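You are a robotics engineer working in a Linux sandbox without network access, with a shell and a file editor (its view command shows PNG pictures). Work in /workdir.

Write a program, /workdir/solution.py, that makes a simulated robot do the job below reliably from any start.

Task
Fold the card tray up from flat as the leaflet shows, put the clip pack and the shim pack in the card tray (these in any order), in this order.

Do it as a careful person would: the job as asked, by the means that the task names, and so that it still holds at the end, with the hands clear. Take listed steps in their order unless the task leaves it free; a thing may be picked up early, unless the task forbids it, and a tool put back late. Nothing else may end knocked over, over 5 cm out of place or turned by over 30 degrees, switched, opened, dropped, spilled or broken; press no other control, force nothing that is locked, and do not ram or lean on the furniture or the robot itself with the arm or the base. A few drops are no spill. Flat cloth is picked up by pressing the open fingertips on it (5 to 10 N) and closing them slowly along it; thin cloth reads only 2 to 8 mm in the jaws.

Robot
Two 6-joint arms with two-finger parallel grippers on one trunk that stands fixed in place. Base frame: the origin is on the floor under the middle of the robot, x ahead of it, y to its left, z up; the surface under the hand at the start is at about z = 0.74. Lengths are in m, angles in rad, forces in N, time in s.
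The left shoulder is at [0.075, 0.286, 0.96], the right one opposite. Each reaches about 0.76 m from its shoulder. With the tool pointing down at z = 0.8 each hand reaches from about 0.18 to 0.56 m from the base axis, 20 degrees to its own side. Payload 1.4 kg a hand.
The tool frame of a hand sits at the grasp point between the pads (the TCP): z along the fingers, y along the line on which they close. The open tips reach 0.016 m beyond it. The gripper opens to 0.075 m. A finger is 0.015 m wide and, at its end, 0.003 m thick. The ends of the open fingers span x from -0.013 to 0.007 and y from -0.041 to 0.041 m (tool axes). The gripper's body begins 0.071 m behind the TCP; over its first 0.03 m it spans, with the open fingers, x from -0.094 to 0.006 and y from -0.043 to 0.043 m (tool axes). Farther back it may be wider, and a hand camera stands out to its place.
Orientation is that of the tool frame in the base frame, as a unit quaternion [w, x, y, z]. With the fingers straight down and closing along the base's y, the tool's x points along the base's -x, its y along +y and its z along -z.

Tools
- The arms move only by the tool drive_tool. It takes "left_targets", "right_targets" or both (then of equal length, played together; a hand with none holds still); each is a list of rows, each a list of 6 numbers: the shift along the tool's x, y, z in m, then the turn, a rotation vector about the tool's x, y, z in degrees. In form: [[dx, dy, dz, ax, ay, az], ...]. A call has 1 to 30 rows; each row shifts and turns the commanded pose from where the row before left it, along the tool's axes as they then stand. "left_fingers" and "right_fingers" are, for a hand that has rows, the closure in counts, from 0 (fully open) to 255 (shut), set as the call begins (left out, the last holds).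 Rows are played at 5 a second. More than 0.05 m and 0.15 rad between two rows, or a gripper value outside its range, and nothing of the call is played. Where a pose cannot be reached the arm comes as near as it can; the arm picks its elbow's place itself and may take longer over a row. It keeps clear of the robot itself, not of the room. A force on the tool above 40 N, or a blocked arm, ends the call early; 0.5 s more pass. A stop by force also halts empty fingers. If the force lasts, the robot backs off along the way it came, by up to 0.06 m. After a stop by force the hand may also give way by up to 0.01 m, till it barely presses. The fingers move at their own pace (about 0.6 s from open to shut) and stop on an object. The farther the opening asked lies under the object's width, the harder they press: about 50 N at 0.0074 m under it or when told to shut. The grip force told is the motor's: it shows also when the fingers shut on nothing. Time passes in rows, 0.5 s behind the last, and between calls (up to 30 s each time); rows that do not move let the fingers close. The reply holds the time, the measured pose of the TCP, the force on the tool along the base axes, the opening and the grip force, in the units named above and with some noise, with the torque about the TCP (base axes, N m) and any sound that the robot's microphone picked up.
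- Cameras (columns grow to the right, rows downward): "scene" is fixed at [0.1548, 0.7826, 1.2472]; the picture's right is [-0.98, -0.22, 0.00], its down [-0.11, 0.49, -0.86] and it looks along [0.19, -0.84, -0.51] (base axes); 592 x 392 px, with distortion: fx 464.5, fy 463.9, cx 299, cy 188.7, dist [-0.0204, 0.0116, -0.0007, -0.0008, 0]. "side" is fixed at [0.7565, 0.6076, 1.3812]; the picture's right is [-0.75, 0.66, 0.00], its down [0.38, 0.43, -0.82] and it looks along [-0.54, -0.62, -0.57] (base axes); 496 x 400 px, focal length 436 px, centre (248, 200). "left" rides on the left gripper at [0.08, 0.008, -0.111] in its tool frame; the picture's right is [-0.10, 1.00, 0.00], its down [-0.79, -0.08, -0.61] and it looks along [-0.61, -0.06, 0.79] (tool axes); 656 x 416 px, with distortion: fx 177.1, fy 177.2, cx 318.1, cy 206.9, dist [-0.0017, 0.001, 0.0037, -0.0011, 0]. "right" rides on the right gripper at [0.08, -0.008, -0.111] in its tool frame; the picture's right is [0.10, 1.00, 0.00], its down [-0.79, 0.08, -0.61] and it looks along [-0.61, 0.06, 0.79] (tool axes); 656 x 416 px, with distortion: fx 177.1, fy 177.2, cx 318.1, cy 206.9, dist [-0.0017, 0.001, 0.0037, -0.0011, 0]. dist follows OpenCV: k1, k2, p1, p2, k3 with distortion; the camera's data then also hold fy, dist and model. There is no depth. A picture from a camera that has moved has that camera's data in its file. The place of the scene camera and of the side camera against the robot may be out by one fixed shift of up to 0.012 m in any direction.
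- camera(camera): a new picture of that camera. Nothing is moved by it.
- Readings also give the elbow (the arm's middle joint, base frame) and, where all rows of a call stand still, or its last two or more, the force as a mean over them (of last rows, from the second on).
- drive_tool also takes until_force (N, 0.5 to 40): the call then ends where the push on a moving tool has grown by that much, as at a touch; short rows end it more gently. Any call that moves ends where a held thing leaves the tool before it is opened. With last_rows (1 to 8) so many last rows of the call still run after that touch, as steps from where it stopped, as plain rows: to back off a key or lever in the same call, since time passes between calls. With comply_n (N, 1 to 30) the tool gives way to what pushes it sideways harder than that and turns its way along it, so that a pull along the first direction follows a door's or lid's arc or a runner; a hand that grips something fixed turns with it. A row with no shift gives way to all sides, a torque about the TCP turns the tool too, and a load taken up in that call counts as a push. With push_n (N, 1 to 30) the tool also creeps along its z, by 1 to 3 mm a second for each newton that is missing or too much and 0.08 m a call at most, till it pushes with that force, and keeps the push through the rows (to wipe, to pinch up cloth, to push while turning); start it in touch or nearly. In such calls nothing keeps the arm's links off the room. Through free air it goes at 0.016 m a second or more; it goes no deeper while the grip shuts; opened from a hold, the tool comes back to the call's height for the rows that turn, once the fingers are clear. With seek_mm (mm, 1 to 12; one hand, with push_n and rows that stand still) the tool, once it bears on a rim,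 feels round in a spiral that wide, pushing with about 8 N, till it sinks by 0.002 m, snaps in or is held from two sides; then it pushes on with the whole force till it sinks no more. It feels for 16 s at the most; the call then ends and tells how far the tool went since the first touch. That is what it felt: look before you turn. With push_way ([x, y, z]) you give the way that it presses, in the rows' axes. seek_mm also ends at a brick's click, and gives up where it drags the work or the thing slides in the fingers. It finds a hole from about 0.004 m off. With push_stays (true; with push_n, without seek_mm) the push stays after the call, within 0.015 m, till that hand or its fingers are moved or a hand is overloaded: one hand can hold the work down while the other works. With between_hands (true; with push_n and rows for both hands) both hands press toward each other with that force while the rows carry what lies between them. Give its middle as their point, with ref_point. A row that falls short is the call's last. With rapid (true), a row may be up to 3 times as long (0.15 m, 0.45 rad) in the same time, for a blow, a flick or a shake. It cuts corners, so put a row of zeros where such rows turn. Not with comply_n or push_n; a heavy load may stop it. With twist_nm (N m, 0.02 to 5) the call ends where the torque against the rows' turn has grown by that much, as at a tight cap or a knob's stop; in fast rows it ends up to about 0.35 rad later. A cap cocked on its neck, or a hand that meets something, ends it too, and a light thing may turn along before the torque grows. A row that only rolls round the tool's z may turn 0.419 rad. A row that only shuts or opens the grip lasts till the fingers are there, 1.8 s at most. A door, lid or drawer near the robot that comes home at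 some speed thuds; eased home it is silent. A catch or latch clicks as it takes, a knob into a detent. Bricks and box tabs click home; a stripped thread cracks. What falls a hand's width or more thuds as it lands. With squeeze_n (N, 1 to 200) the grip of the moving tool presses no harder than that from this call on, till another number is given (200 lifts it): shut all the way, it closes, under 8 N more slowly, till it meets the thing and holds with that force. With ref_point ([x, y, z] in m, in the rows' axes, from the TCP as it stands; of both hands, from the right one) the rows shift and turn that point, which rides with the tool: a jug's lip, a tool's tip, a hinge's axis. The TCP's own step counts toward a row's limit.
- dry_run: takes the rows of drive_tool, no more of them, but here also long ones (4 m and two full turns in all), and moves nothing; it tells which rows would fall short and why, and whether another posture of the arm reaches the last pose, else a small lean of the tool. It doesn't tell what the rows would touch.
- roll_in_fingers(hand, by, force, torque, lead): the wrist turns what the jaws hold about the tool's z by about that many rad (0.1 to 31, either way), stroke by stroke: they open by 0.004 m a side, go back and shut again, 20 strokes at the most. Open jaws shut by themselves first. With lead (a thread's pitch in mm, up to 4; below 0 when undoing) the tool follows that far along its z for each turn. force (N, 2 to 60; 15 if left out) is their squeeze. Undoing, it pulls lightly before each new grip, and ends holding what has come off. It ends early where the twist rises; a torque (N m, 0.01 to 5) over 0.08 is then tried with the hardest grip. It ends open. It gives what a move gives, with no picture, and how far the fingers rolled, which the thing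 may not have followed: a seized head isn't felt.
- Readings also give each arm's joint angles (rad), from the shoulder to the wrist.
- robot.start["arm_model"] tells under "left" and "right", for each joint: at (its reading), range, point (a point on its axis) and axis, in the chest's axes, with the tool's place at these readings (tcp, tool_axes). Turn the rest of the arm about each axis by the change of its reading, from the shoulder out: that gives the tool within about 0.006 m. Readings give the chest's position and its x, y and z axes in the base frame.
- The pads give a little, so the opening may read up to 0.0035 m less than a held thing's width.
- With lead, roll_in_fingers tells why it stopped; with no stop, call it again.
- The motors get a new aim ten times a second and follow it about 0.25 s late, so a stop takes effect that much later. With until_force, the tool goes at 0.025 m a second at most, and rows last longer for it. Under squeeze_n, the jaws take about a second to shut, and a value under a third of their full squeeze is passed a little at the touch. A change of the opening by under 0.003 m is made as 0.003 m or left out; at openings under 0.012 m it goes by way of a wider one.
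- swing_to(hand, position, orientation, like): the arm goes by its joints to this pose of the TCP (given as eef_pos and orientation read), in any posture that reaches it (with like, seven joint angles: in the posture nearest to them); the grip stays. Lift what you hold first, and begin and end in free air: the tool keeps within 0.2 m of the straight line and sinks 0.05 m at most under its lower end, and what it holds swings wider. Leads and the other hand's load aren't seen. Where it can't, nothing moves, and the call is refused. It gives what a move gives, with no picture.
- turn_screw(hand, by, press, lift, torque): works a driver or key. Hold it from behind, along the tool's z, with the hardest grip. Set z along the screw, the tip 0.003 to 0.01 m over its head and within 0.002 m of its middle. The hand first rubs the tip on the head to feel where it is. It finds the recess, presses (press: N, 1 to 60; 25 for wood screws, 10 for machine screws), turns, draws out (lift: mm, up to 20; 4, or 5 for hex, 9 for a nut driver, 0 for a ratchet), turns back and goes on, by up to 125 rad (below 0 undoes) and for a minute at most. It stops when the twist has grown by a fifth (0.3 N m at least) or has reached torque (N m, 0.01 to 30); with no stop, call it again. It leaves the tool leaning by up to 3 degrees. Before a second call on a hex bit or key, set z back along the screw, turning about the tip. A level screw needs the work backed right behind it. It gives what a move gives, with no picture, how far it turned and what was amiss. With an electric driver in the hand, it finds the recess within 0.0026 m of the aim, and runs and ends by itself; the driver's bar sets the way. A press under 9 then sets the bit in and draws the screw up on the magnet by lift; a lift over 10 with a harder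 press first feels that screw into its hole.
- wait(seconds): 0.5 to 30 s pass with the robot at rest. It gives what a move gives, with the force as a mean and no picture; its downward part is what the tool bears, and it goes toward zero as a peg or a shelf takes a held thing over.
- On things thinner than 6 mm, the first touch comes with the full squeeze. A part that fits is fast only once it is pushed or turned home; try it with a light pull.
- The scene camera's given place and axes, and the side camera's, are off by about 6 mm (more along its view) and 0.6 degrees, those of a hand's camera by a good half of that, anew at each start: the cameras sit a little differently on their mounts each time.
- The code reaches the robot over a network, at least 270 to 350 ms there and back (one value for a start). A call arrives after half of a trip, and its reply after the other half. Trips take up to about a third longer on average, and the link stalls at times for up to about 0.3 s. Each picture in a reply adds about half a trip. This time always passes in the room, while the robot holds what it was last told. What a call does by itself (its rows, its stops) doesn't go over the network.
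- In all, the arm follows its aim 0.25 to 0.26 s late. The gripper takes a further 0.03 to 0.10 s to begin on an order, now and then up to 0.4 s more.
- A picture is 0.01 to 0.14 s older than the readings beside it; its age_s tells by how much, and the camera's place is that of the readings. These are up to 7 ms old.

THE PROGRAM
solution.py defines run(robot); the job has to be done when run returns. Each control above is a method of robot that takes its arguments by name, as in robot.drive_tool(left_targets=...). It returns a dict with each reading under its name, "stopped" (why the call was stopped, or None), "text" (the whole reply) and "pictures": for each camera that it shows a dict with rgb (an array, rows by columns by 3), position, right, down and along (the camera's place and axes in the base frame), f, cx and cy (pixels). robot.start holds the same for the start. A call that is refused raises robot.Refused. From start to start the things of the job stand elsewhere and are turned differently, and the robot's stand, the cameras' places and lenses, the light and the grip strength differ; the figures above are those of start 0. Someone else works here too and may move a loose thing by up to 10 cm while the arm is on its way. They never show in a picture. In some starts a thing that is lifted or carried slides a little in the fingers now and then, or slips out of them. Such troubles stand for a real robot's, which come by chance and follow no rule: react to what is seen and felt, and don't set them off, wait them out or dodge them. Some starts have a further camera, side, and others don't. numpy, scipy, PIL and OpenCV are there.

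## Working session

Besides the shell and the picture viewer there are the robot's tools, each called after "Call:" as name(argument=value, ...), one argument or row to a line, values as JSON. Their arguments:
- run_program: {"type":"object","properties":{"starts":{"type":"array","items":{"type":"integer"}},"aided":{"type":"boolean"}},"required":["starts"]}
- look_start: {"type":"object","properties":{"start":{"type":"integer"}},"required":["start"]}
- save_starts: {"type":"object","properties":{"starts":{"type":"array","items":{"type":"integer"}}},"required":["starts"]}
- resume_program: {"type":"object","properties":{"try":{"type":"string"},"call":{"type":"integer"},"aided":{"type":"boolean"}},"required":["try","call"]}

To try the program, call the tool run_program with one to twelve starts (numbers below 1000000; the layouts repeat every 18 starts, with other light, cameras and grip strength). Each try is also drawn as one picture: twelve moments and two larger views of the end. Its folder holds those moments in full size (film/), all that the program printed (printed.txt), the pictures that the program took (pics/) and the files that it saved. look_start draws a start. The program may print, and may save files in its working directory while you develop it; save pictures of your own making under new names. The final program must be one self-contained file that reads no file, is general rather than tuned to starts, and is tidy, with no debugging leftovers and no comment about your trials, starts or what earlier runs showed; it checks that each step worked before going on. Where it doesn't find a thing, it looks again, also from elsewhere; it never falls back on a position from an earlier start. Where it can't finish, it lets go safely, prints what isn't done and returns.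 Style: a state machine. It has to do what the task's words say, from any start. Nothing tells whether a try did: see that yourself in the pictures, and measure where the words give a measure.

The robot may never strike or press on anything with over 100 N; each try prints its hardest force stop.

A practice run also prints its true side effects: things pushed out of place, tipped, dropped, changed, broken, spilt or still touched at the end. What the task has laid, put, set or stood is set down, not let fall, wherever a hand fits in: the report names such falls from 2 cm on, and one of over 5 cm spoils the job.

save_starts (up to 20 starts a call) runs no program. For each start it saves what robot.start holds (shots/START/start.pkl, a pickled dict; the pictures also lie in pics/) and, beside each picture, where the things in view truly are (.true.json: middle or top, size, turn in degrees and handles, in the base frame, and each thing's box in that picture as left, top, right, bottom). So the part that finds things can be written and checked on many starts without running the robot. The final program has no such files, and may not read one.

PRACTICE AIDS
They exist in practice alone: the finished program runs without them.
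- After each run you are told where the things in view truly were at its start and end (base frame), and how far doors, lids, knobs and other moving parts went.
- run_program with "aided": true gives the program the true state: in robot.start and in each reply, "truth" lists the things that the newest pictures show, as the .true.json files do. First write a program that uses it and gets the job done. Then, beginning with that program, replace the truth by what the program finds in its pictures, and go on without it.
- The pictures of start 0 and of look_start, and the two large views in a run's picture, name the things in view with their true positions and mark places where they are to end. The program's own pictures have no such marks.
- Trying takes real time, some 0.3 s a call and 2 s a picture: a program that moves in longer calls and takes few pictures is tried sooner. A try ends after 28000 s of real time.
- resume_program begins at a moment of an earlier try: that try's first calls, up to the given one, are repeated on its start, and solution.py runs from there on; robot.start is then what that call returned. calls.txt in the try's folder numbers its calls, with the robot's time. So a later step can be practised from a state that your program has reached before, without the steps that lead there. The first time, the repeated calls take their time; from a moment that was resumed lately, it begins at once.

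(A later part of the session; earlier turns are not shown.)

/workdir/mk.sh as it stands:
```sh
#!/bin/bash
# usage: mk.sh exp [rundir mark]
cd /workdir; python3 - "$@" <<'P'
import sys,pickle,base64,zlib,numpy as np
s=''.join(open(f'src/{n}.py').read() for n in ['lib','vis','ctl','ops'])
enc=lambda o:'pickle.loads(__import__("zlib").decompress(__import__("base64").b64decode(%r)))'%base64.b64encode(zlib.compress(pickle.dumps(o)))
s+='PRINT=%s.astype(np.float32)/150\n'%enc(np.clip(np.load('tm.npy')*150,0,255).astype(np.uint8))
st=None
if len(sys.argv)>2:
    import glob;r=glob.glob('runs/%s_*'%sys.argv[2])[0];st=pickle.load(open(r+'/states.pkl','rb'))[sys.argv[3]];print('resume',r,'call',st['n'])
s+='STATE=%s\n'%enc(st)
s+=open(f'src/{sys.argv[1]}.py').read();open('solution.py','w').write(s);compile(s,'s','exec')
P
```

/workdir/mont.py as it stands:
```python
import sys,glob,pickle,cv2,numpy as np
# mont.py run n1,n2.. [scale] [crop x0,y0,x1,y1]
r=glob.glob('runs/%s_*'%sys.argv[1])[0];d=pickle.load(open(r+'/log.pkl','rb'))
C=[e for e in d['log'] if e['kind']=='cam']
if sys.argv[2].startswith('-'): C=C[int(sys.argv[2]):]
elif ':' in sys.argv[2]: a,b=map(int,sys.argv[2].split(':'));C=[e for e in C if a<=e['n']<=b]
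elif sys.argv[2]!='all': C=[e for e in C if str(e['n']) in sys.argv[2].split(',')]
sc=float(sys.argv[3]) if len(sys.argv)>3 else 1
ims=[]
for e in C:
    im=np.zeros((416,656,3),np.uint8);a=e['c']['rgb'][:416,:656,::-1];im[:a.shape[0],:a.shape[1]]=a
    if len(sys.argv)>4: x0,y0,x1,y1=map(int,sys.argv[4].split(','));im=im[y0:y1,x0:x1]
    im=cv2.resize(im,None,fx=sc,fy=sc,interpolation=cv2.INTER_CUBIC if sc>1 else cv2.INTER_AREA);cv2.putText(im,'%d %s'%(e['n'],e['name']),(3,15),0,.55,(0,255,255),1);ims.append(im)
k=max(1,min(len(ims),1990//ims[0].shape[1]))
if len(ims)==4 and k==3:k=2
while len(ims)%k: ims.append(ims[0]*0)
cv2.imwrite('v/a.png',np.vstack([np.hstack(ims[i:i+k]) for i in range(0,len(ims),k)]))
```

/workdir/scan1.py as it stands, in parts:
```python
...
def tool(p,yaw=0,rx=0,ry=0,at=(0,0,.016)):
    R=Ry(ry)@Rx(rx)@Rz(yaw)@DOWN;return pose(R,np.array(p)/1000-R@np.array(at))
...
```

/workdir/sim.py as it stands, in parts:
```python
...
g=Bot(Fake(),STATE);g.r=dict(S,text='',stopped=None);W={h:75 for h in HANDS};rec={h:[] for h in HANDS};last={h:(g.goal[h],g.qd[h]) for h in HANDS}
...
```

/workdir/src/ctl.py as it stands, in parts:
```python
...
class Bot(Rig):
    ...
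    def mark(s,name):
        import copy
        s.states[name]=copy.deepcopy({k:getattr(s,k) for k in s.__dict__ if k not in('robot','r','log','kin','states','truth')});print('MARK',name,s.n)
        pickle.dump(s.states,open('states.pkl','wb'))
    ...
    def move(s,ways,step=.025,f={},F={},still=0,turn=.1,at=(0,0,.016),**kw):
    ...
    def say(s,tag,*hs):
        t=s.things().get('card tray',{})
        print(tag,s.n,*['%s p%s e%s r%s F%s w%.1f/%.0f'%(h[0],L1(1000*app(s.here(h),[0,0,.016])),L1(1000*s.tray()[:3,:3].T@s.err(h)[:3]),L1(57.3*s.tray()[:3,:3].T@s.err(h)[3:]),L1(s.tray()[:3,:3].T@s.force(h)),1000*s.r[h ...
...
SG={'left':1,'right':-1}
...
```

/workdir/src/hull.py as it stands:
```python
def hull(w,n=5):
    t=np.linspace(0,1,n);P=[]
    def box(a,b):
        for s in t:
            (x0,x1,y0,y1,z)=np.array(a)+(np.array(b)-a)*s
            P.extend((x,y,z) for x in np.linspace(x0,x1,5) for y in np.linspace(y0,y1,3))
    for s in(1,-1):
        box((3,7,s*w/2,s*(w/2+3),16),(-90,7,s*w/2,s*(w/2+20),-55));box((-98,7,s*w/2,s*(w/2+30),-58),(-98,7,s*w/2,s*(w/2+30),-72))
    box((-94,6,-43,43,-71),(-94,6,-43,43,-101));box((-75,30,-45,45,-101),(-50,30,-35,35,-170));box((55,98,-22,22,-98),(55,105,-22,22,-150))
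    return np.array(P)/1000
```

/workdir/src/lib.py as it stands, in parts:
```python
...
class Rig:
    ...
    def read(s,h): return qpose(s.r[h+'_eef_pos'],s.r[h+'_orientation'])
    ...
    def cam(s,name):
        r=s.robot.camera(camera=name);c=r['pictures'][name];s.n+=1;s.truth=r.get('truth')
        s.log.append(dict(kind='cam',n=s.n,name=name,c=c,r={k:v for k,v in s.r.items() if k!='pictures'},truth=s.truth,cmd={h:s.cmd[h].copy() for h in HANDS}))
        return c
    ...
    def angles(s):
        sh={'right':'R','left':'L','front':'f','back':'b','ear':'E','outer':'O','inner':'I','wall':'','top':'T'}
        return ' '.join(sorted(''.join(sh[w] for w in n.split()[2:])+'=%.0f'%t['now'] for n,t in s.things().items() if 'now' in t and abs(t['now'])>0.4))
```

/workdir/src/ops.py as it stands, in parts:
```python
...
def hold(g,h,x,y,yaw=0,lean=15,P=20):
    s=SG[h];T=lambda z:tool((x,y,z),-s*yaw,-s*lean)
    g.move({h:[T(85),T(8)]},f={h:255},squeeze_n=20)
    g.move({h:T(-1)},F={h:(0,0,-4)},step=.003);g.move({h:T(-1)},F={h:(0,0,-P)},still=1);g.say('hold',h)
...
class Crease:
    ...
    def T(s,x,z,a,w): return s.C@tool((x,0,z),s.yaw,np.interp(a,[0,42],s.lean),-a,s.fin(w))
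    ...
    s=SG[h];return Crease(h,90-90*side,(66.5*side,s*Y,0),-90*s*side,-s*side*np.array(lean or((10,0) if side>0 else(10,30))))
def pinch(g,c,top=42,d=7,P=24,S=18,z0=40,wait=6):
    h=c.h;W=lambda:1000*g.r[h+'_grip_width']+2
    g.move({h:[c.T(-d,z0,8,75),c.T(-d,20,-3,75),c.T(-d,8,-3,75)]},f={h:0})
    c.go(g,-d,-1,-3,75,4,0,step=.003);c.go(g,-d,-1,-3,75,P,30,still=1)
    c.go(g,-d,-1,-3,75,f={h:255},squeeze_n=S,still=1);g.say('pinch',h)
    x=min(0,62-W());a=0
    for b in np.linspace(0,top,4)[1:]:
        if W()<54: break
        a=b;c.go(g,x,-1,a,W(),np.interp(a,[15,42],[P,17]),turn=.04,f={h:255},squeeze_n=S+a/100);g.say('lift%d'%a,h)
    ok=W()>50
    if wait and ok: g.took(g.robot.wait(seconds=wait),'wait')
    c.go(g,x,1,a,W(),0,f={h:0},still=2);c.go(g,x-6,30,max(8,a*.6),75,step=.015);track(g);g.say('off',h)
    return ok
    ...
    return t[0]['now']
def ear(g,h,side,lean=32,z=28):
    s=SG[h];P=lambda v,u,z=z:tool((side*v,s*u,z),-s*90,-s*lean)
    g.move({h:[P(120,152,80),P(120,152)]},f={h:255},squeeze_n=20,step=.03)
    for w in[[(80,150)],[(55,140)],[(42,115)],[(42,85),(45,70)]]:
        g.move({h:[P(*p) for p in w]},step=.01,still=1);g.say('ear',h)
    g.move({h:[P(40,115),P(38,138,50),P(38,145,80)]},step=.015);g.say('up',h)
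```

Call:
resume_program(
  try="runs/034_start6",
  call=84,
  aided=true,
)

```text
start 6: the program ran to its end; ended at 287 s after 44 calls; force stops 0; side effects: none; picture: runs/035_start6/film.png
truly, at the start (base frame, m): card tray middle [0.438, -0.08, 0.741], turned -90.0 degrees; clip pack middle [0.43, 0.351, 0.753], turned -19.0 degrees; card tray inside top [0.442, -0.08, 0.743], turned -90.0 degrees; shim pack middle [0.593, -0.368, 0.751], turned -32.0 degrees; card tray right front ear middle [0.34, -0.214, 0.741], turned to 0.0 degrees (shut 90.0, open 0.0); card tray front wall middle [0.34, -0.079, 0.741], turned to 0.0 degrees (shut 90.0, open 0.0); card tray right outer wall middle [0.437, -0.22, 0.741], turned to 0.0 degrees (shut 90.0, open 0.0); card tray right wall top middle [0.437, -0.255, 0.741], turned to 0.0 degrees (shut 90.0, open 0.0); card tray right inner wall middle [0.437, -0.289, 0.741], turned to 0.0 degrees (shut 90.0, open 0.0); card tray left front ear middle [0.342, 0.056, 0.741], turned to 0.0 degrees (shut 90.0, open 0.0); card tray right back ear middle [0.534, -0.215, 0.741], turned to 0.0 degrees (shut 90.0, open 0.0); card tray back wall middle [0.536, -0.08, 0.741], turned to 0.0 degrees (shut 90.0, open 0.0); card tray left outer wall middle [0.439, 0.06, 0.741], turned to 0.0 degrees (shut 90.0, open 0.0); card tray left wall top middle [0.439, 0.095, 0.741], turned to 0.0 degrees (shut 90.0, open 0.0); card tray left inner wall middle [0.439, 0.129, 0.741], turned to 0.0 degrees (shut 90.0, open 0.0); card tray left back ear middle [0.535, 0.054, 0.741], turned to 0.0 degrees (shut 90.0, open 0.0)
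truly, at the end (base frame, m): card tray middle [0.38, -0.03, 0.741], turned -81.0 degrees; clip pack middle [0.43, 0.351, 0.753], turned -19.0 degrees; card tray inside top [0.384, -0.029, 0.743], turned -81.0 degrees; shim pack middle [0.593, -0.368, 0.751], turned -32.0 degrees; card tray right front ear middle [0.34, -0.152, 0.782], turned to 71.9 degrees (shut 90.0, open 0.0); card tray right wall top middle [0.406, -0.203, 0.742], turned to 0.0 degrees (shut 90.0, open 0.0); card tray right outer wall middle [0.401, -0.168, 0.742], turned to 0.1 degrees (shut 90.0, open 0.0); card tray left back ear middle [0.416, 0.091, 0.781], turned to 71.9 degrees (shut 90.0, open 0.0); card tray right inner wall middle [0.411, -0.237, 0.742], turned to -0.0 degrees (shut 90.0, open 0.0); card tray left wall top middle [0.353, 0.143, 0.742], turned to 0.8 degrees (shut 90.0, open 0.0); card tray left outer wall middle [0.359, 0.108, 0.742], turned to 0.1 degrees (shut 90.0, open 0.0); card tray left inner wall middle [0.348, 0.177, 0.742], turned to 0.1 degrees (shut 90.0, open 0.0); card tray left front ear middle [0.279, 0.091, 0.768], turned to -0.2 degrees (shut 90.0, open 0.0); card tray right back ear middle [0.47, -0.151, 0.773], turned to 17.9 degrees (shut 90.0, open 0.0); card tray front wall middle [0.298, -0.043, 0.769], turned to 59.7 degrees (shut 90.0, open 0.0); card tray back wall middle [0.459, -0.018, 0.77], turned to 64.4 degrees (shut 90.0, open 0.0)
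truly, parts that move: card tray right front ear turns from 90 (shut) to 0 (open) degrees: 0 at the start, 0 to 139 on the way, 71.9 at the end; card tray front wall turns from 90 (shut) to 0 (open) degrees: 0 at the start, 0 to 104 on the way, 59.7 at the end; card tray right outer wall turns from 90 (shut) to 0 (open) degrees: 0 at the start, 0 to 0.3 on the way, 0.1 at the end; card tray right wall top turns from 90 (shut) to 0 (open) degrees: 0 at the start, 0 to 0.1 on the way, 0 at the end; card tray right inner wall turns from 90 (shut) to 0 (open) degrees: 0 at the start, 0 to 0 on the way, -0 at the end; card tray left front ear turns from 90 (shut) to 0 (open) degrees: 0 at the start, -1.3 to 12 on the way, -0.2 at the end; card tray right back ear turns from 90 (shut) to 0 (open) degrees: 0 at the start, -2.2 to 17.9 on the way, 17.9 at the end; card tray back wall turns from 90 (shut) to 0 (open) degrees: 0 at the start, 0 to 124.4 on the way, 64.4 at the end
p(-90.3 148.4 27.1) e(-9.7 -1.6 -1.0) r(-0.1 1.7 -1.5) F(-5.1 1.6 3.1) w0.5/0 | LbE=72 LfE=5 RbE=1 b=61 f=67 (380, -37, 741, -82, 0)
ear 98 l p(-66.8 141.7 23.6) e(-11.1 1.6 -4.3) r(0.6 2.1 -1.2) F(-5.3 3.5 2.3) w0.5/0 | LbE=72 LfE=12 RbE=1 b=61 f=90 (380, -37, 741, -82, 0)
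ear 99 l p(-61.1 133.8 18.2) e(-18.2 17.9 -9.3) r(3.5 4.2 0.6) F(-5.2 6.5 2.1) w0.3/0 | LbE=72 LfE=12 RbE=1 b=61 f=99 (380, -37, 741, -82, 0)
ear 100 l p(-63.9 93.3 17.2) e(-17.9 22.3 -10.3) r(4.3 4.9 0.8) F(-6.8 6.6 3.4) w0.3/0 | LO=-1 LT=1 LbE=72 LfE=11 RbE=1 b=61 f=104 (380, -37, 742, -82, 0)
up 101 l p(-43.4 140.5 83.3) e(-5.2 -4.2 3.1) r(-1.2 0.1 -1.3) F(-0.5 -0.2 -2.0) w0.6/0 | LT=1 LbE=72 RbE=1 b=61 f=64 (381, -37, 741, -83, 0)
look right 107 cc 0.74 tip moves [-1.2  2.6 -4.2] [-0.6 -0.1  0. ]
MARK eleft 107
hold 110 l p(-1.6 40.0 -7.1) e(-1.6 9.5 -6.0) r(1.8 0.3 0.3) F(1.3 0.2 24.4) w0.3/0 | LT=1 LbE=72 RbE=1 b=61 f=64 (381, -36, 741, -83, 0)
ear 112 r p(108.3 -153.8 32.6) e(27.0 -3.8 4.6) r(0.0 -5.9 0.5) F(8.8 -1.1 3.1) w8.2/0 | LT=1 LbE=72 b=49 f=64 (381, -36, 741, -83, 0)
ear 113 r p(93.0 -153.2 39.4) e(36.2 -13.1 11.4) r(-0.4 -7.7 -0.1) F(7.0 -5.1 4.5) w0.0/0 | LT=1 LbE=72 RbE=5 b=60 f=64 (381, -36, 741, -83, 0)
ear 114 r p(89.3 -152.2 40.9) e(44.8 -36.1 13.3) r(-4.3 -9.3 -2.0) F(7.9 -9.2 6.1) w0.0/0 | LT=1 LbE=72 RbE=9 b=61 f=64 (381, -36, 741, -83, 0)
ear 115 r p(102.9 -139.3 38.2) e(54.7 -66.5 11.3) r(-10.7 -10.7 -5.0) F(-0.3 -14.5 6.7) w0.0/0 | LT=1 LbE=72 RbE=11 b=48 f=64 (380, -30, 741, -81, 0)
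up 116 r p(35.3 -143.4 69.3) e(-2.2 1.7 -10.6) r(-0.4 1.5 1.0) F(-0.7 1.2 -2.1) w0.2/0 | LT=1 LbE=72 RbE=18 b=64 f=64 (380, -30, 741, -81, 0)
ear 118 r p(-87.3 -154.6 20.5) e(-6.7 -4.5 -7.4) r(-0.2 2.6 0.2) F(-3.4 -1.6 2.3) w0.2/0 | LT=1 LbE=72 RbE=18 RfE=1 b=64 f=64 (380, -30, 741, -81, 0)
ear 119 r p(-69.7 -149.9 23.8) e(-13.8 -9.6 -4.0) r(-1.3 4.3 -0.9) F(-4.2 -3.5 4.8) w0.2/0 | LT=1 LbE=72 RbE=18 RfE=14 b=64 f=76 (380, -30, 741, -81, 0)
ear 120 r p(-44.2 -123.2 19.8) e(-1.9 -8.0 -8.0) r(-1.0 1.4 -0.1) F(-3.2 -1.6 2.6) w0.2/0 | LT=1 LbE=72 RbE=18 RfE=66 b=64 f=80 (380, -30, 741, -81, 0)
ear 121 r p(-45.4 -76.2 18.6) e(-0.2 -6.0 -9.3) r(-0.9 0.8 0.1) F(4.7 -0.4 -1.0) w0.2/0 | LT=1 LbE=72 RbE=18 RfE=139 b=64 f=61 (380, -30, 741, -81, 0)
up 122 r p(-38.8 -145.6 72.8) e(-0.4 -0.4 -7.1) r(-0.9 1.2 0.8) F(-0.1 1.1 -1.6) w0.2/0 | LT=1 LbE=72 RbE=18 RfE=72 b=64 f=60 (380, -30, 741, -81, 0)
look left 128 cc 0.74 tip moves [-0.1 -1.   2.5] [-0.8 -0.1  0.1]
MARK eright 128
MARK end 128
```

```bash
cd /workdir && head -16 runs/035*/printed.txt | cut -c1-200; python3 mont.py 035 all 1
```

```text
look left 86 cc 0.76 tip moves [-2.9  0.6  0. ] [-0.9 -0.1 -0.4]
hold 89 r p(-6.0 -38.3 -2.7) e(-5.6 -7.9 -1.6) r(-1.2 1.6 0.1) F(-1.7 -2.8 29.2) w0.3/0 | LbE=1 LfE=-1 RbE=1 b=65 f=63 (380, -37, 741, -82, 0)
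ear 91 l p(105.8 155.8 40.0) e(24.4 5.8 11.8) r(-0.3 -5.0 1.7) F(6.1 1.0 2.1) w8.3/0 | LbE=1 LfE=-1 RbE=1 b=59 f=63 (380, -37, 741, -82, 0)
ear 92 l p(90.0 154.8 43.4) e(33.1 14.5 15.4) r(1.1 -6.3 2.9) F(6.3 4.9 4.8) w0.3/0 | LbE=7 LfE=-1 RbE=1 b=68 f=63 (380, -37, 741, -82, 0)
ear 93 l p(73.1 126.6 43.7) e(29.3 11.2 15.8) r(1.2 -5.8 3.0) F(3.3 2.2 5.1) w0.3/0 | LbE=69 LfE=-1 RbE=1 b=73 f=63 (380, -37, 741, -82, 0)
ear 94 l p(44.0 80.1 23.9) e(-1.2 9.6 -3.8) r(1.9 0.2 1.2) F(-4.3 4.5 0.1) w0.6/0 | LbE=139 LfE=-1 RbE=1 b=62 f=63 (380, -37, 741, -82, 0)
up 95 l p(34.2 143.3 78.7) e(-3.7 -1.9 -1.2) r(0.6 0.0 -0.7) F(-1.2 0.1 -3.2) w0.6/0 | LbE=72 LfE=-1 RbE=1 b=61 f=63 (380, -37, 741, -82, 0)
ear 97 l p(-90.3 148.4 27.1) e(-9.7 -1.6 -1.0) r(-0.1 1.7 -1.5) F(-5.1 1.6 3.1) w0.5/0 | LbE=72 LfE=5 RbE=1 b=61 f=67 (380, -37, 741, -82, 0)
ear 98 l p(-66.8 141.7 23.6) e(-11.1 1.6 -4.3) r(0.6 2.1 -1.2) F(-5.3 3.5 2.3) w0.5/0 | LbE=72 LfE=12 RbE=1 b=61 f=90 (380, -37, 741, -82, 0)
ear 99 l p(-61.1 133.8 18.2) e(-18.2 17.9 -9.3) r(3.5 4.2 0.6) F(-5.2 6.5 2.1) w0.3/0 | LbE=72 LfE=12 RbE=1 b=61 f=99 (380, -37, 741, -82, 0)
ear 100 l p(-63.9 93.3 17.2) e(-17.9 22.3 -10.3) r(4.3 4.9 0.8) F(-6.8 6.6 3.4) w0.3/0 | LO=-1 LT=1 LbE=72 LfE=11 RbE=1 b=61 f=104 (380, -37, 742, -82, 0)
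up 101 l p(-43.4 140.5 83.3) e(-5.2 -4.2 3.1) r(-1.2 0.1 -1.3) F(-0.5 -0.2 -2.0) w0.6/0 | LT=1 LbE=72 RbE=1 b=61 f=64 (381, -37, 741, -83, 0)
look right 107 cc 0.74 tip moves [-1.2  2.6 -4.2] [-0.6 -0.1  0. ]
MARK eleft 107
hold 110 l p(-1.6 40.0 -7.1) e(-1.6 9.5 -6.0) r(1.8 0.3 0.3) F(1.3 0.2 24.4) w0.3/0 | LT=1 LbE=72 RbE=1 b=61 f=64 (381, -36, 741, -83, 0)
ear 112 r p(108.3 -153.8 32.6) e(27.0 -3.8 4.6) r(0.0 -5.9 0.5) F(8.8 -1.1 3.1) w8.2/0 | LT=1 LbE=72 b=49 f=64 (381, -36, 741, -83, 0)
```

View /workdir/v/a.png

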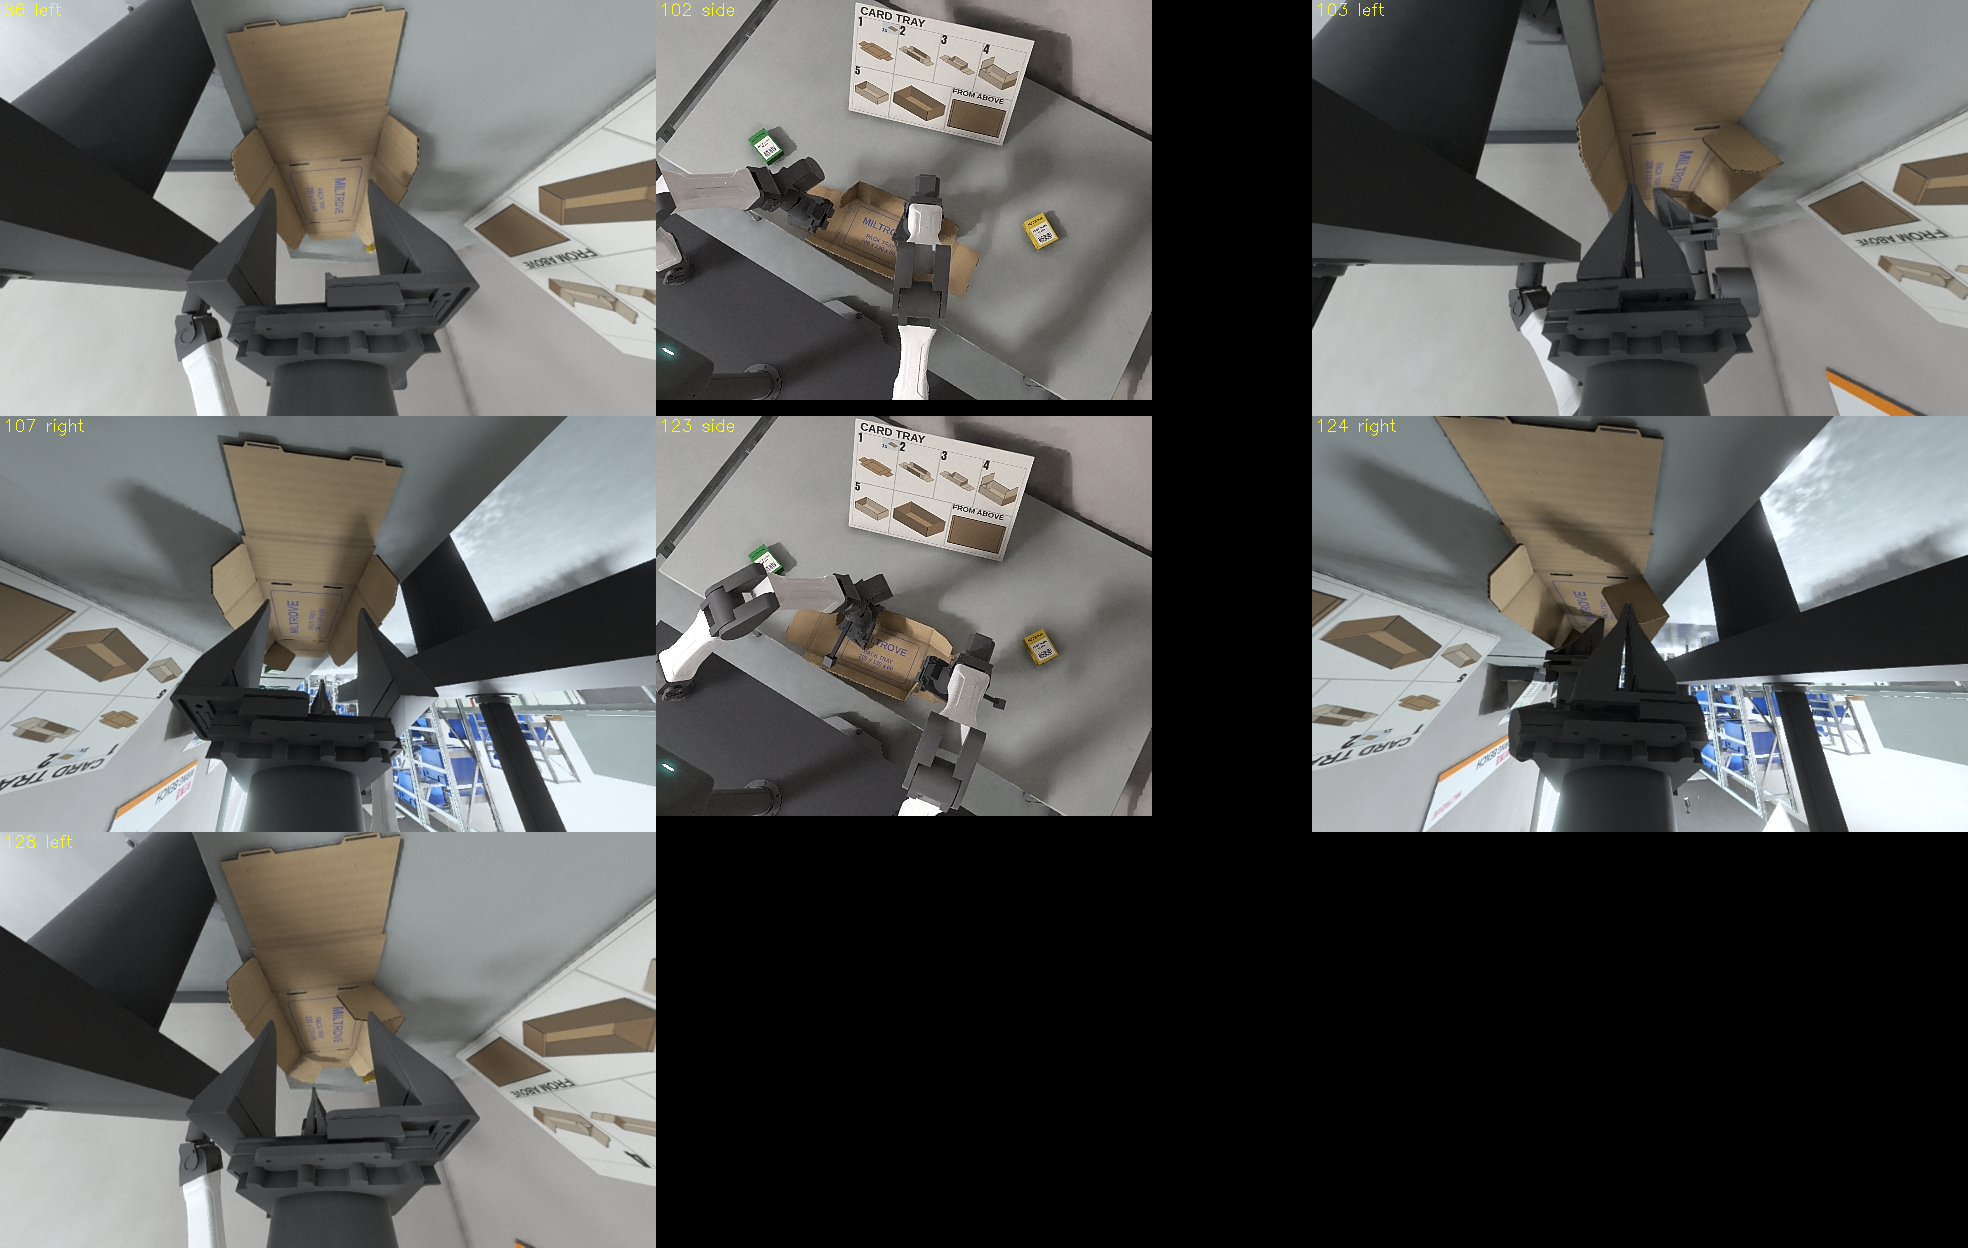

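```bash
cd /workdir && python3 - <<'P'
s=open('src/ops.py').read()
i=s.index('def ear(')
s=s[:i]+'''def ear(g,h,side,lean=40,z=30):
    s=SG[h];P=lambda v,u,z=z:tool((side*v,s*u,z),-s*90,-s*lean)
    g.move({h:P(122,158,80)},f={h:255},squeeze_n=200,step=.03,still=2)
    for w in[[(122,158),(70,158)],[(30,147)],[(28,125)],[(40,90),(44,75)]]:
        g.move({h:[P(*p) for p in w]},step=.012);g.say('ear',h)
    g.move({h:[P(40,115),P(38,138,50),P(38,145,85)]},step=.015)
'''
open('src/ops.py','w').write(s)
P
./mk.sh e11 034 w1 && python3 sim.py
```

```text
resume runs/034_start6 call 84
done 121
```

Call:
resume_program(
  try="runs/034_start6",
  call=84,
  aided=true,
)

```text
start 6: the program ran to its end; ended at 287 s after 44 calls; force stops 0; side effects: none; picture: runs/036_start6/film.png
truly, at the start (base frame, m): card tray middle [0.438, -0.08, 0.741], turned -90.0 degrees; clip pack middle [0.43, 0.351, 0.753], turned -19.0 degrees; card tray inside top [0.442, -0.08, 0.743], turned -90.0 degrees; shim pack middle [0.593, -0.368, 0.751], turned -32.0 degrees; card tray right front ear middle [0.34, -0.214, 0.741], turned to 0.0 degrees (shut 90.0, open 0.0); card tray front wall middle [0.34, -0.079, 0.741], turned to 0.0 degrees (shut 90.0, open 0.0); card tray right outer wall middle [0.437, -0.22, 0.741], turned to 0.0 degrees (shut 90.0, open 0.0); card tray right wall top middle [0.437, -0.255, 0.741], turned to 0.0 degrees (shut 90.0, open 0.0); card tray right inner wall middle [0.437, -0.289, 0.741], turned to 0.0 degrees (shut 90.0, open 0.0); card tray left front ear middle [0.342, 0.056, 0.741], turned to 0.0 degrees (shut 90.0, open 0.0); card tray right back ear middle [0.534, -0.215, 0.741], turned to 0.0 degrees (shut 90.0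, open 0.0); card tray back wall middle [0.536, -0.08, 0.741], turned to 0.0 degrees (shut 90.0, open 0.0); card tray left outer wall middle [0.439, 0.06, 0.741], turned to 0.0 degrees (shut 90.0, open 0.0); card tray left wall top middle [0.439, 0.095, 0.741], turned to 0.0 degrees (shut 90.0, open 0.0); card tray left inner wall middle [0.439, 0.129, 0.741], turned to 0.0 degrees (shut 90.0, open 0.0); card tray left back ear middle [0.535, 0.054, 0.741], turned to 0.0 degrees (shut 90.0, open 0.0)
truly, at the end (base frame, m): card tray middle [0.38, -0.036, 0.741], turned -82.0 degrees; clip pack middle [0.43, 0.351, 0.753], turned -19.0 degrees; card tray inside top [0.384, -0.036, 0.743], turned -82.0 degrees; shim pack middle [0.593, -0.368, 0.751], turned -32.0 degrees; card tray right front ear middle [0.339, -0.159, 0.781], turned to 67.8 degrees (shut 90.0, open 0.0); card tray right wall top middle [0.404, -0.209, 0.742], turned to 0.0 degrees (shut 90.0, open 0.0); card tray right outer wall middle [0.399, -0.175, 0.742], turned to 0.1 degrees (shut 90.0, open 0.0); card tray left front ear middle [0.307, 0.07, 0.782], turned to 69.8 degrees (shut 90.0, open 0.0); card tray left back ear middle [0.417, 0.086, 0.781], turned to 68.6 degrees (shut 90.0, open 0.0); card tray left wall top middle [0.355, 0.137, 0.742], turned to 0.1 degrees (shut 90.0, open 0.0); card tray right inner wall middle [0.409, -0.243, 0.742], turned to -0.0 degrees (shut 90.0, open 0.0); card tray left outer wall middle [0.36, 0.102, 0.742], turned to 0.0 degrees (shut 90.0, open 0.0); card tray left inner wall middle [0.35, 0.171, 0.742], turned to 0.1 degrees (shut 90.0, open 0.0); card tray right back ear middle [0.47, -0.159, 0.772], turned to 14.8 degrees (shut 90.0, open 0.0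); card tray front wall middle [0.299, -0.048, 0.769], turned to 60.9 degrees (shut 90.0, open 0.0); card tray back wall middle [0.459, -0.025, 0.77], turned to 65.0 degrees (shut 90.0, open 0.0)
truly, parts that move: card tray right front ear turns from 90 (shut) to 0 (open) degrees: 0 at the start, 0 to 132.4 on the way, 67.8 at the end; card tray front wall turns from 90 (shut) to 0 (open) degrees: 0 at the start, 0 to 88.3 on the way, 60.9 at the end; card tray right outer wall turns from 90 (shut) to 0 (open) degrees: 0 at the start, 0 to 0.1 on the way, 0.1 at the end; card tray right wall top turns from 90 (shut) to 0 (open) degrees: 0 at the start, 0 to 0 on the way, 0 at the end; card tray right inner wall turns from 90 (shut) to 0 (open) degrees: 0 at the start, 0 to 0 on the way, -0 at the end; card tray left front ear turns from 90 (shut) to 0 (open) degrees: 0 at the start, -1.2 to 136.2 on the way, 69.8 at the end; card tray right back ear turns from 90 (shut) to 0 (open) degrees: 0 at the start, 0 to 18.9 on the way, 14.8 at the end; card tray back wall turns from 90 (shut) to 0 (open) degrees: 0 at the start, 0 to 73.8 on the way, 65 at the end
2 l p(37.5 151.2 31.0) e(7.1 4.2 1.0) r(0.2 -1.1 1.0) F(5.3 -1.3 -1.6) w0.0/42 | LbE=58 LfE=-1 RbE=1 b=74 f=63 (380, -36, 741, -82, 0)
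ear 93 l p(30.9 128.9 29.5) e(2.8 3.9 -0.5) r(-0.0 0.1 0.6) F(-2.7 3.1 2.1) w0.0/42 | LbE=80 LfE=-1 RbE=1 b=74 f=63 (380, -36, 741, -82, 0)
ear 94 l p(40.2 81.5 26.0) e(-3.7 6.3 -3.9) r(0.5 1.0 0.6) F(-4.7 4.0 1.5) w0.0/42 | LbE=134 LfE=-1 RbE=1 b=61 f=63 (380, -36, 741, -82, 0)
ear 97 l p(-81.9 158.6 27.0) e(-11.3 0.6 -3.0) r(-0.0 2.1 -0.9) F(-5.8 2.1 3.3) w0.0/42 | LbE=69 LfE=9 RbE=1 b=61 f=70 (380, -36, 741, -82, 0)
ear 98 l p(-42.8 149.0 23.5) e(-12.2 1.8 -6.4) r(0.6 1.8 -1.1) F(-5.7 1.2 1.6) w0.0/42 | LbE=69 LfE=43 RbE=1 b=61 f=88 (380, -36, 741, -82, 0)
ear 99 l p(-29.1 129.7 26.2) e(-1.1 4.7 -3.7) r(0.2 0.5 0.3) F(-2.4 3.9 2.9) w0.0/42 | LbE=69 LfE=74 RbE=1 b=61 f=86 (380, -36, 741, -82, 0)
ear 100 l p(-38.7 79.1 28.6) e(5.1 4.1 -1.4) r(0.1 -0.3 0.8) F(-0.6 3.9 2.2) w0.0/43 | LbE=69 LfE=136 RbE=1 b=61 f=60 (380, -36, 741, -82, 0)
look right 107 cc 0.78 tip moves [-0.5  2.1 -4.2] [-0.6 -0.2  0.2]
MARK eleft 107
hold 110 l p(-3.1 39.4 -7.2) e(-3.0 8.9 -6.0) r(1.8 0.4 0.0) F(1.6 0.6 24.2) w0.0/42 | LbE=69 LfE=70 RbE=1 b=61 f=60 (380, -36, 741, -82, 0)
ear 112 r p(73.1 -155.8 20.6) e(3.3 2.2 -9.4) r(-0.1 -0.1 1.2) F(6.4 -0.4 -0.9) w0.0/46 | LbE=69 LfE=70 RbE=19 b=71 f=60 (380, -36, 741, -82, 0)
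ear 113 r p(23.8 -149.1 17.2) e(-5.7 -2.1 -12.8) r(0.0 2.2 0.6) F(4.5 -1.8 -2.4) w0.0/45 | LbE=69 LfE=70 RbE=15 b=65 f=60 (380, -36, 741, -82, 0)
ear 114 r p(21.6 -128.3 18.1) e(-5.9 -3.3 -11.9) r(-0.0 1.8 0.8) F(4.9 -1.0 -2.1) w0.0/45 | LbE=69 LfE=70 RbE=15 b=65 f=60 (380, -36, 741, -82, 0)
ear 115 r p(39.3 -73.7 22.0) e(-4.4 1.2 -8.2) r(0.6 1.2 0.8) F(-5.1 -0.2 0.9) w0.0/46 | LbE=69 LfE=70 RbE=15 b=65 f=60 (380, -36, 741, -82, 0)
ear 118 r p(-85.8 -162.4 23.8) e(-14.9 -4.3 -6.2) r(-0.2 4.4 -0.4) F(-5.6 -1.8 3.4) w0.0/45 | LbE=69 LfE=70 RbE=15 RfE=4 b=65 f=61 (380, -36, 741, -82, 0)
ear 119 r p(-42.1 -151.6 22.8) e(-11.4 -4.5 -7.1) r(-0.5 3.4 0.1) F(-3.7 -1.6 2.9) w0.0/45 | LbE=69 LfE=70 RbE=15 RfE=35 b=65 f=84 (380, -36, 741, -82, 0)
ear 120 r p(-33.7 -131.7 20.9) e(-5.3 -6.5 -9.0) r(-0.7 1.3 0.5) F(3.4 -2.8 -1.1) w0.0/46 | LbE=69 LfE=70 RbE=15 RfE=61 b=65 f=79 (380, -36, 741, -82, 0)
ear 121 r p(-43.5 -81.7 21.6) e(0.7 -6.6 -8.3) r(-0.5 0.3 0.6) F(5.4 -1.2 -2.9) w0.0/45 | LbE=69 LfE=70 RbE=15 RfE=132 b=65 f=61 (380, -36, 741, -82, 0)
look left 128 cc 0.74 tip moves [ 1.  -1.4  1. ] [-0.5 -0.6 -0. ]
MARK eright 128
MARK end 128
```

```bash
cd /workdir && python3 - <<'P'
s=open('src/ops.py').read()
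i=s.index('def ear(')
s=s[:i]+'''def ear(g,h,side,lean=40,z=30):
    s=SG[h];P=lambda v,u,z=z:tool((side*v,s*u,z),-s*90,-s*lean)
    g.move({h:P(122,153,80)},f={h:255},squeeze_n=200,step=.03,still=2)
    for w in[[(122,153),(70,153),(45,142)],[(36,124)]]:
        g.move({h:[P(*p) for p in w]},step=.012);print('ear',g.angles())
    g.move({h:[P(40,90),P(44,75),P(44,75),P(40,115),P(38,138,50),P(38,145,85)]},step=.013)
'''
open('src/ops.py','w').write(s)
P
./mk.sh e11 034 w1 && python3 sim.py
```

```text
resume runs/034_start6 call 84
ear 
ear 
ear 
ear 
ear 
ear 
ear 
ear 
done 113
```

Call:
resume_program(
  try="runs/034_start6",
  call=84,
  aided=true,
)

```text
start 6: the program ran to its end; ended at 279 s after 36 calls; force stops 0; side effects: none; picture: runs/037_start6/film.png
truly, at the start (base frame, m): card tray middle [0.438, -0.08, 0.741], turned -90.0 degrees; clip pack middle [0.43, 0.351, 0.753], turned -19.0 degrees; card tray inside top [0.442, -0.08, 0.743], turned -90.0 degrees; shim pack middle [0.593, -0.368, 0.751], turned -32.0 degrees; card tray right front ear middle [0.34, -0.214, 0.741], turned to 0.0 degrees (shut 90.0, open 0.0); card tray front wall middle [0.34, -0.079, 0.741], turned to 0.0 degrees (shut 90.0, open 0.0); card tray right outer wall middle [0.437, -0.22, 0.741], turned to 0.0 degrees (shut 90.0, open 0.0); card tray right wall top middle [0.437, -0.255, 0.741], turned to 0.0 degrees (shut 90.0, open 0.0); card tray right inner wall middle [0.437, -0.289, 0.741], turned to 0.0 degrees (shut 90.0, open 0.0); card tray left front ear middle [0.342, 0.056, 0.741], turned to 0.0 degrees (shut 90.0, open 0.0); card tray right back ear middle [0.534, -0.215, 0.741], turned to 0.0 degrees (shut 90.0, open 0.0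); card tray back wall middle [0.536, -0.08, 0.741], turned to 0.0 degrees (shut 90.0, open 0.0); card tray left outer wall middle [0.439, 0.06, 0.741], turned to 0.0 degrees (shut 90.0, open 0.0); card tray left wall top middle [0.439, 0.095, 0.741], turned to 0.0 degrees (shut 90.0, open 0.0); card tray left inner wall middle [0.439, 0.129, 0.741], turned to 0.0 degrees (shut 90.0, open 0.0); card tray left back ear middle [0.535, 0.054, 0.741], turned to 0.0 degrees (shut 90.0, open 0.0)
truly, at the end (base frame, m): card tray middle [0.38, -0.038, 0.741], turned -82.0 degrees; clip pack middle [0.43, 0.351, 0.753], turned -19.0 degrees; card tray inside top [0.384, -0.037, 0.743], turned -82.0 degrees; shim pack middle [0.593, -0.368, 0.751], turned -32.0 degrees; card tray right front ear middle [0.339, -0.162, 0.781], turned to 65.5 degrees (shut 90.0, open 0.0); card tray right wall top middle [0.404, -0.211, 0.742], turned to 0.0 degrees (shut 90.0, open 0.0); card tray right outer wall middle [0.399, -0.177, 0.742], turned to 0.0 degrees (shut 90.0, open 0.0); card tray left front ear middle [0.307, 0.069, 0.781], turned to 67.1 degrees (shut 90.0, open 0.0); card tray left wall top middle [0.355, 0.135, 0.742], turned to 0.1 degrees (shut 90.0, open 0.0); card tray right inner wall middle [0.409, -0.245, 0.742], turned to -0.0 degrees (shut 90.0, open 0.0); card tray left back ear middle [0.422, 0.086, 0.782], turned to 66.0 degrees (shut 90.0, open 0.0); card tray left outer wall middle [0.36, 0.101, 0.742], turned to 0.0 degrees (shut 90.0, open 0.0); card tray left inner wall middle [0.351, 0.169, 0.742], turned to 0.1 degrees (shut 90.0, open 0.0); card tray right back ear middle [0.457, -0.149, 0.781], turned to 58.9 degrees (shut 90.0, open 0.0); card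 tray front wall middle [0.299, -0.049, 0.769], turned to 60.6 degrees (shut 90.0, open 0.0); card tray back wall middle [0.462, -0.026, 0.768], turned to 58.3 degrees (shut 90.0, open 0.0)
truly, parts that move: card tray right front ear turns from 90 (shut) to 0 (open) degrees: 0 at the start, 0 to 65.5 on the way, 65.5 at the end; card tray front wall turns from 90 (shut) to 0 (open) degrees: 0 at the start, 0 to 84.8 on the way, 60.6 at the end; card tray right outer wall turns from 90 (shut) to 0 (open) degrees: 0 at the start, 0 to 0 on the way, 0 at the end; card tray right wall top turns from 90 (shut) to 0 (open) degrees: 0 at the start, 0 to 0 on the way, 0 at the end; card tray right inner wall turns from 90 (shut) to 0 (open) degrees: 0 at the start, 0 to 0 on the way, -0 at the end; card tray left front ear turns from 90 (shut) to 0 (open) degrees: 0 at the start, -1.2 to 71.2 on the way, 67.1 at the end; card tray right back ear turns from 90 (shut) to 0 (open) degrees: 0 at the start, 0 to 69.7 on the way, 58.9 at the end; card tray back wall turns from 90 (shut) to 0 (open) degrees: 0 at the start, 0 to 73.5 on the way, 58.3 at the end
look left 86 cc 0.76 tip moves [-2.7  0.7  0.1] [-0.8 -0.2 -0.5]
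hold 89 r p(-6.8 -37.3 -2.8) e(-6.3 -7.0 -1.7) r(-1.1 1.6 0.3) F(0.6 -2.7 28.6) w0.5/0 | LbE=1 LfE=-1 RbE=1 b=65 f=63 (380, -38, 741, -82, 0)
ear LbE=52 LfE=-1 RbE=1 b=74 f=63
ear LbE=78 LfE=-1 RbE=1 b=74 f=63
ear LbE=66 LfE=37 RbE=1 b=61 f=82
ear LbE=66 LfE=71 RbE=1 b=61 f=85
look right 103 cc 0.77 tip moves [-0.9  2.3 -3.7] [-0.5 -0.1  0.1]
MARK eleft 103
hold 106 l p(-3.0 40.6 -7.1) e(-2.9 10.1 -5.9) r(2.1 0.3 0.2) F(0.9 0.8 24.0) w0.0/44 | LbE=66 LfE=67 RbE=1 b=61 f=60 (380, -38, 741, -82, 0)
ear LbE=66 LfE=67 RbE=48 b=72 f=60
ear LbE=66 LfE=67 RbE=70 b=72 f=60
ear LbE=66 LfE=67 RbE=59 RfE=23 b=58 f=78
ear LbE=66 LfE=67 RbE=59 RfE=56 b=58 f=81
look left 120 cc 0.74 tip moves [ 0.5 -1.1  1.3] [-0.5 -0.5 -0. ]
MARK eright 120
MARK end 120
```

```bash
cd /workdir && python3 - <<'P'
s=open('src/ops.py').read()
s=s.replace("def pinch(g,c,top=42,d=7,P=24,S=18,z0=40,wait=6):","def pinch(g,c,top=42,d=7,P=24,S=18,z0=40,wait=6,L=62):").replace("x=min(0,62-W());a=0","x=min(0,L-W());a=0").replace("if W()<54: break","if W()<L-8: break").replace("ok=W()>50","ok=W()>L-12")
s+='''def endc(h,X=-10,lean=0):
    s=SG[h];return Crease(h,90*s,(X,s*178,0),-90*s,(-s*lean,-s*lean))
def plough(g,c):
    h=c.h;T=lambda u,z,l,w=0:c.T(u-178,z,-l,w)
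    g.move({h:T(255,45,48)},f={h:255},squeeze_n=200,still=1)
    g.move({h:[T(252,8,48)]});g.move({h:T(252,0,48)},F={h:(0,0,-2)},step=.004);g.say('down',h)
    g.move({h:T(226,0,48)},step=.008);g.say('in',h)
    for p in[(212,38),(185,73),(150,95),(110,103)]:
        g.move({h:T(*p,48)},F={h:(0,0,0)},step=.012);g.say('pl',h)
def roll(g,c,pts):
    h=c.h;T=lambda u,z,l,w=0:c.T(u-178,z,-l,w)
    for u,z,l,w in pts:
        g.move({h:T(u,z,l,w)},f={h:255*(1-w/75)},step=.008,turn=.06,still=1);g.say('roll',h)
'''
open('src/ops.py','w').write(s)
P
cat > src/e12.py <<'P'
def job(g):
    h='left';o='right';c=endc(h)
    hold(g,o,0,-50)
    pinch(g,c,top=30,L=59.5,z0=70,wait=4);g.mark('pinched');g.cam('side')
    plough(g,c);g.mark('ploughed');g.cam('side');g.cam(o)
    roll(g,c,[(100,103,50,30),(82,97,48,58),(65,72,35,58)]);g.cam('side');g.cam(o);g.mark('r1')
    roll(g,c,[(64,50,22,52),(72,32,10,40)]);g.cam('side');g.cam(o);g.mark('r2')
    roll(g,c,[(86,25,3,24),(104,25,0,0)]);g.cam('side');g.cam(o);g.mark('r3')
P
./mk.sh e12 037 eright && python3 sim.py
```

```text
resume runs/037_start6 call 120
done 147
```

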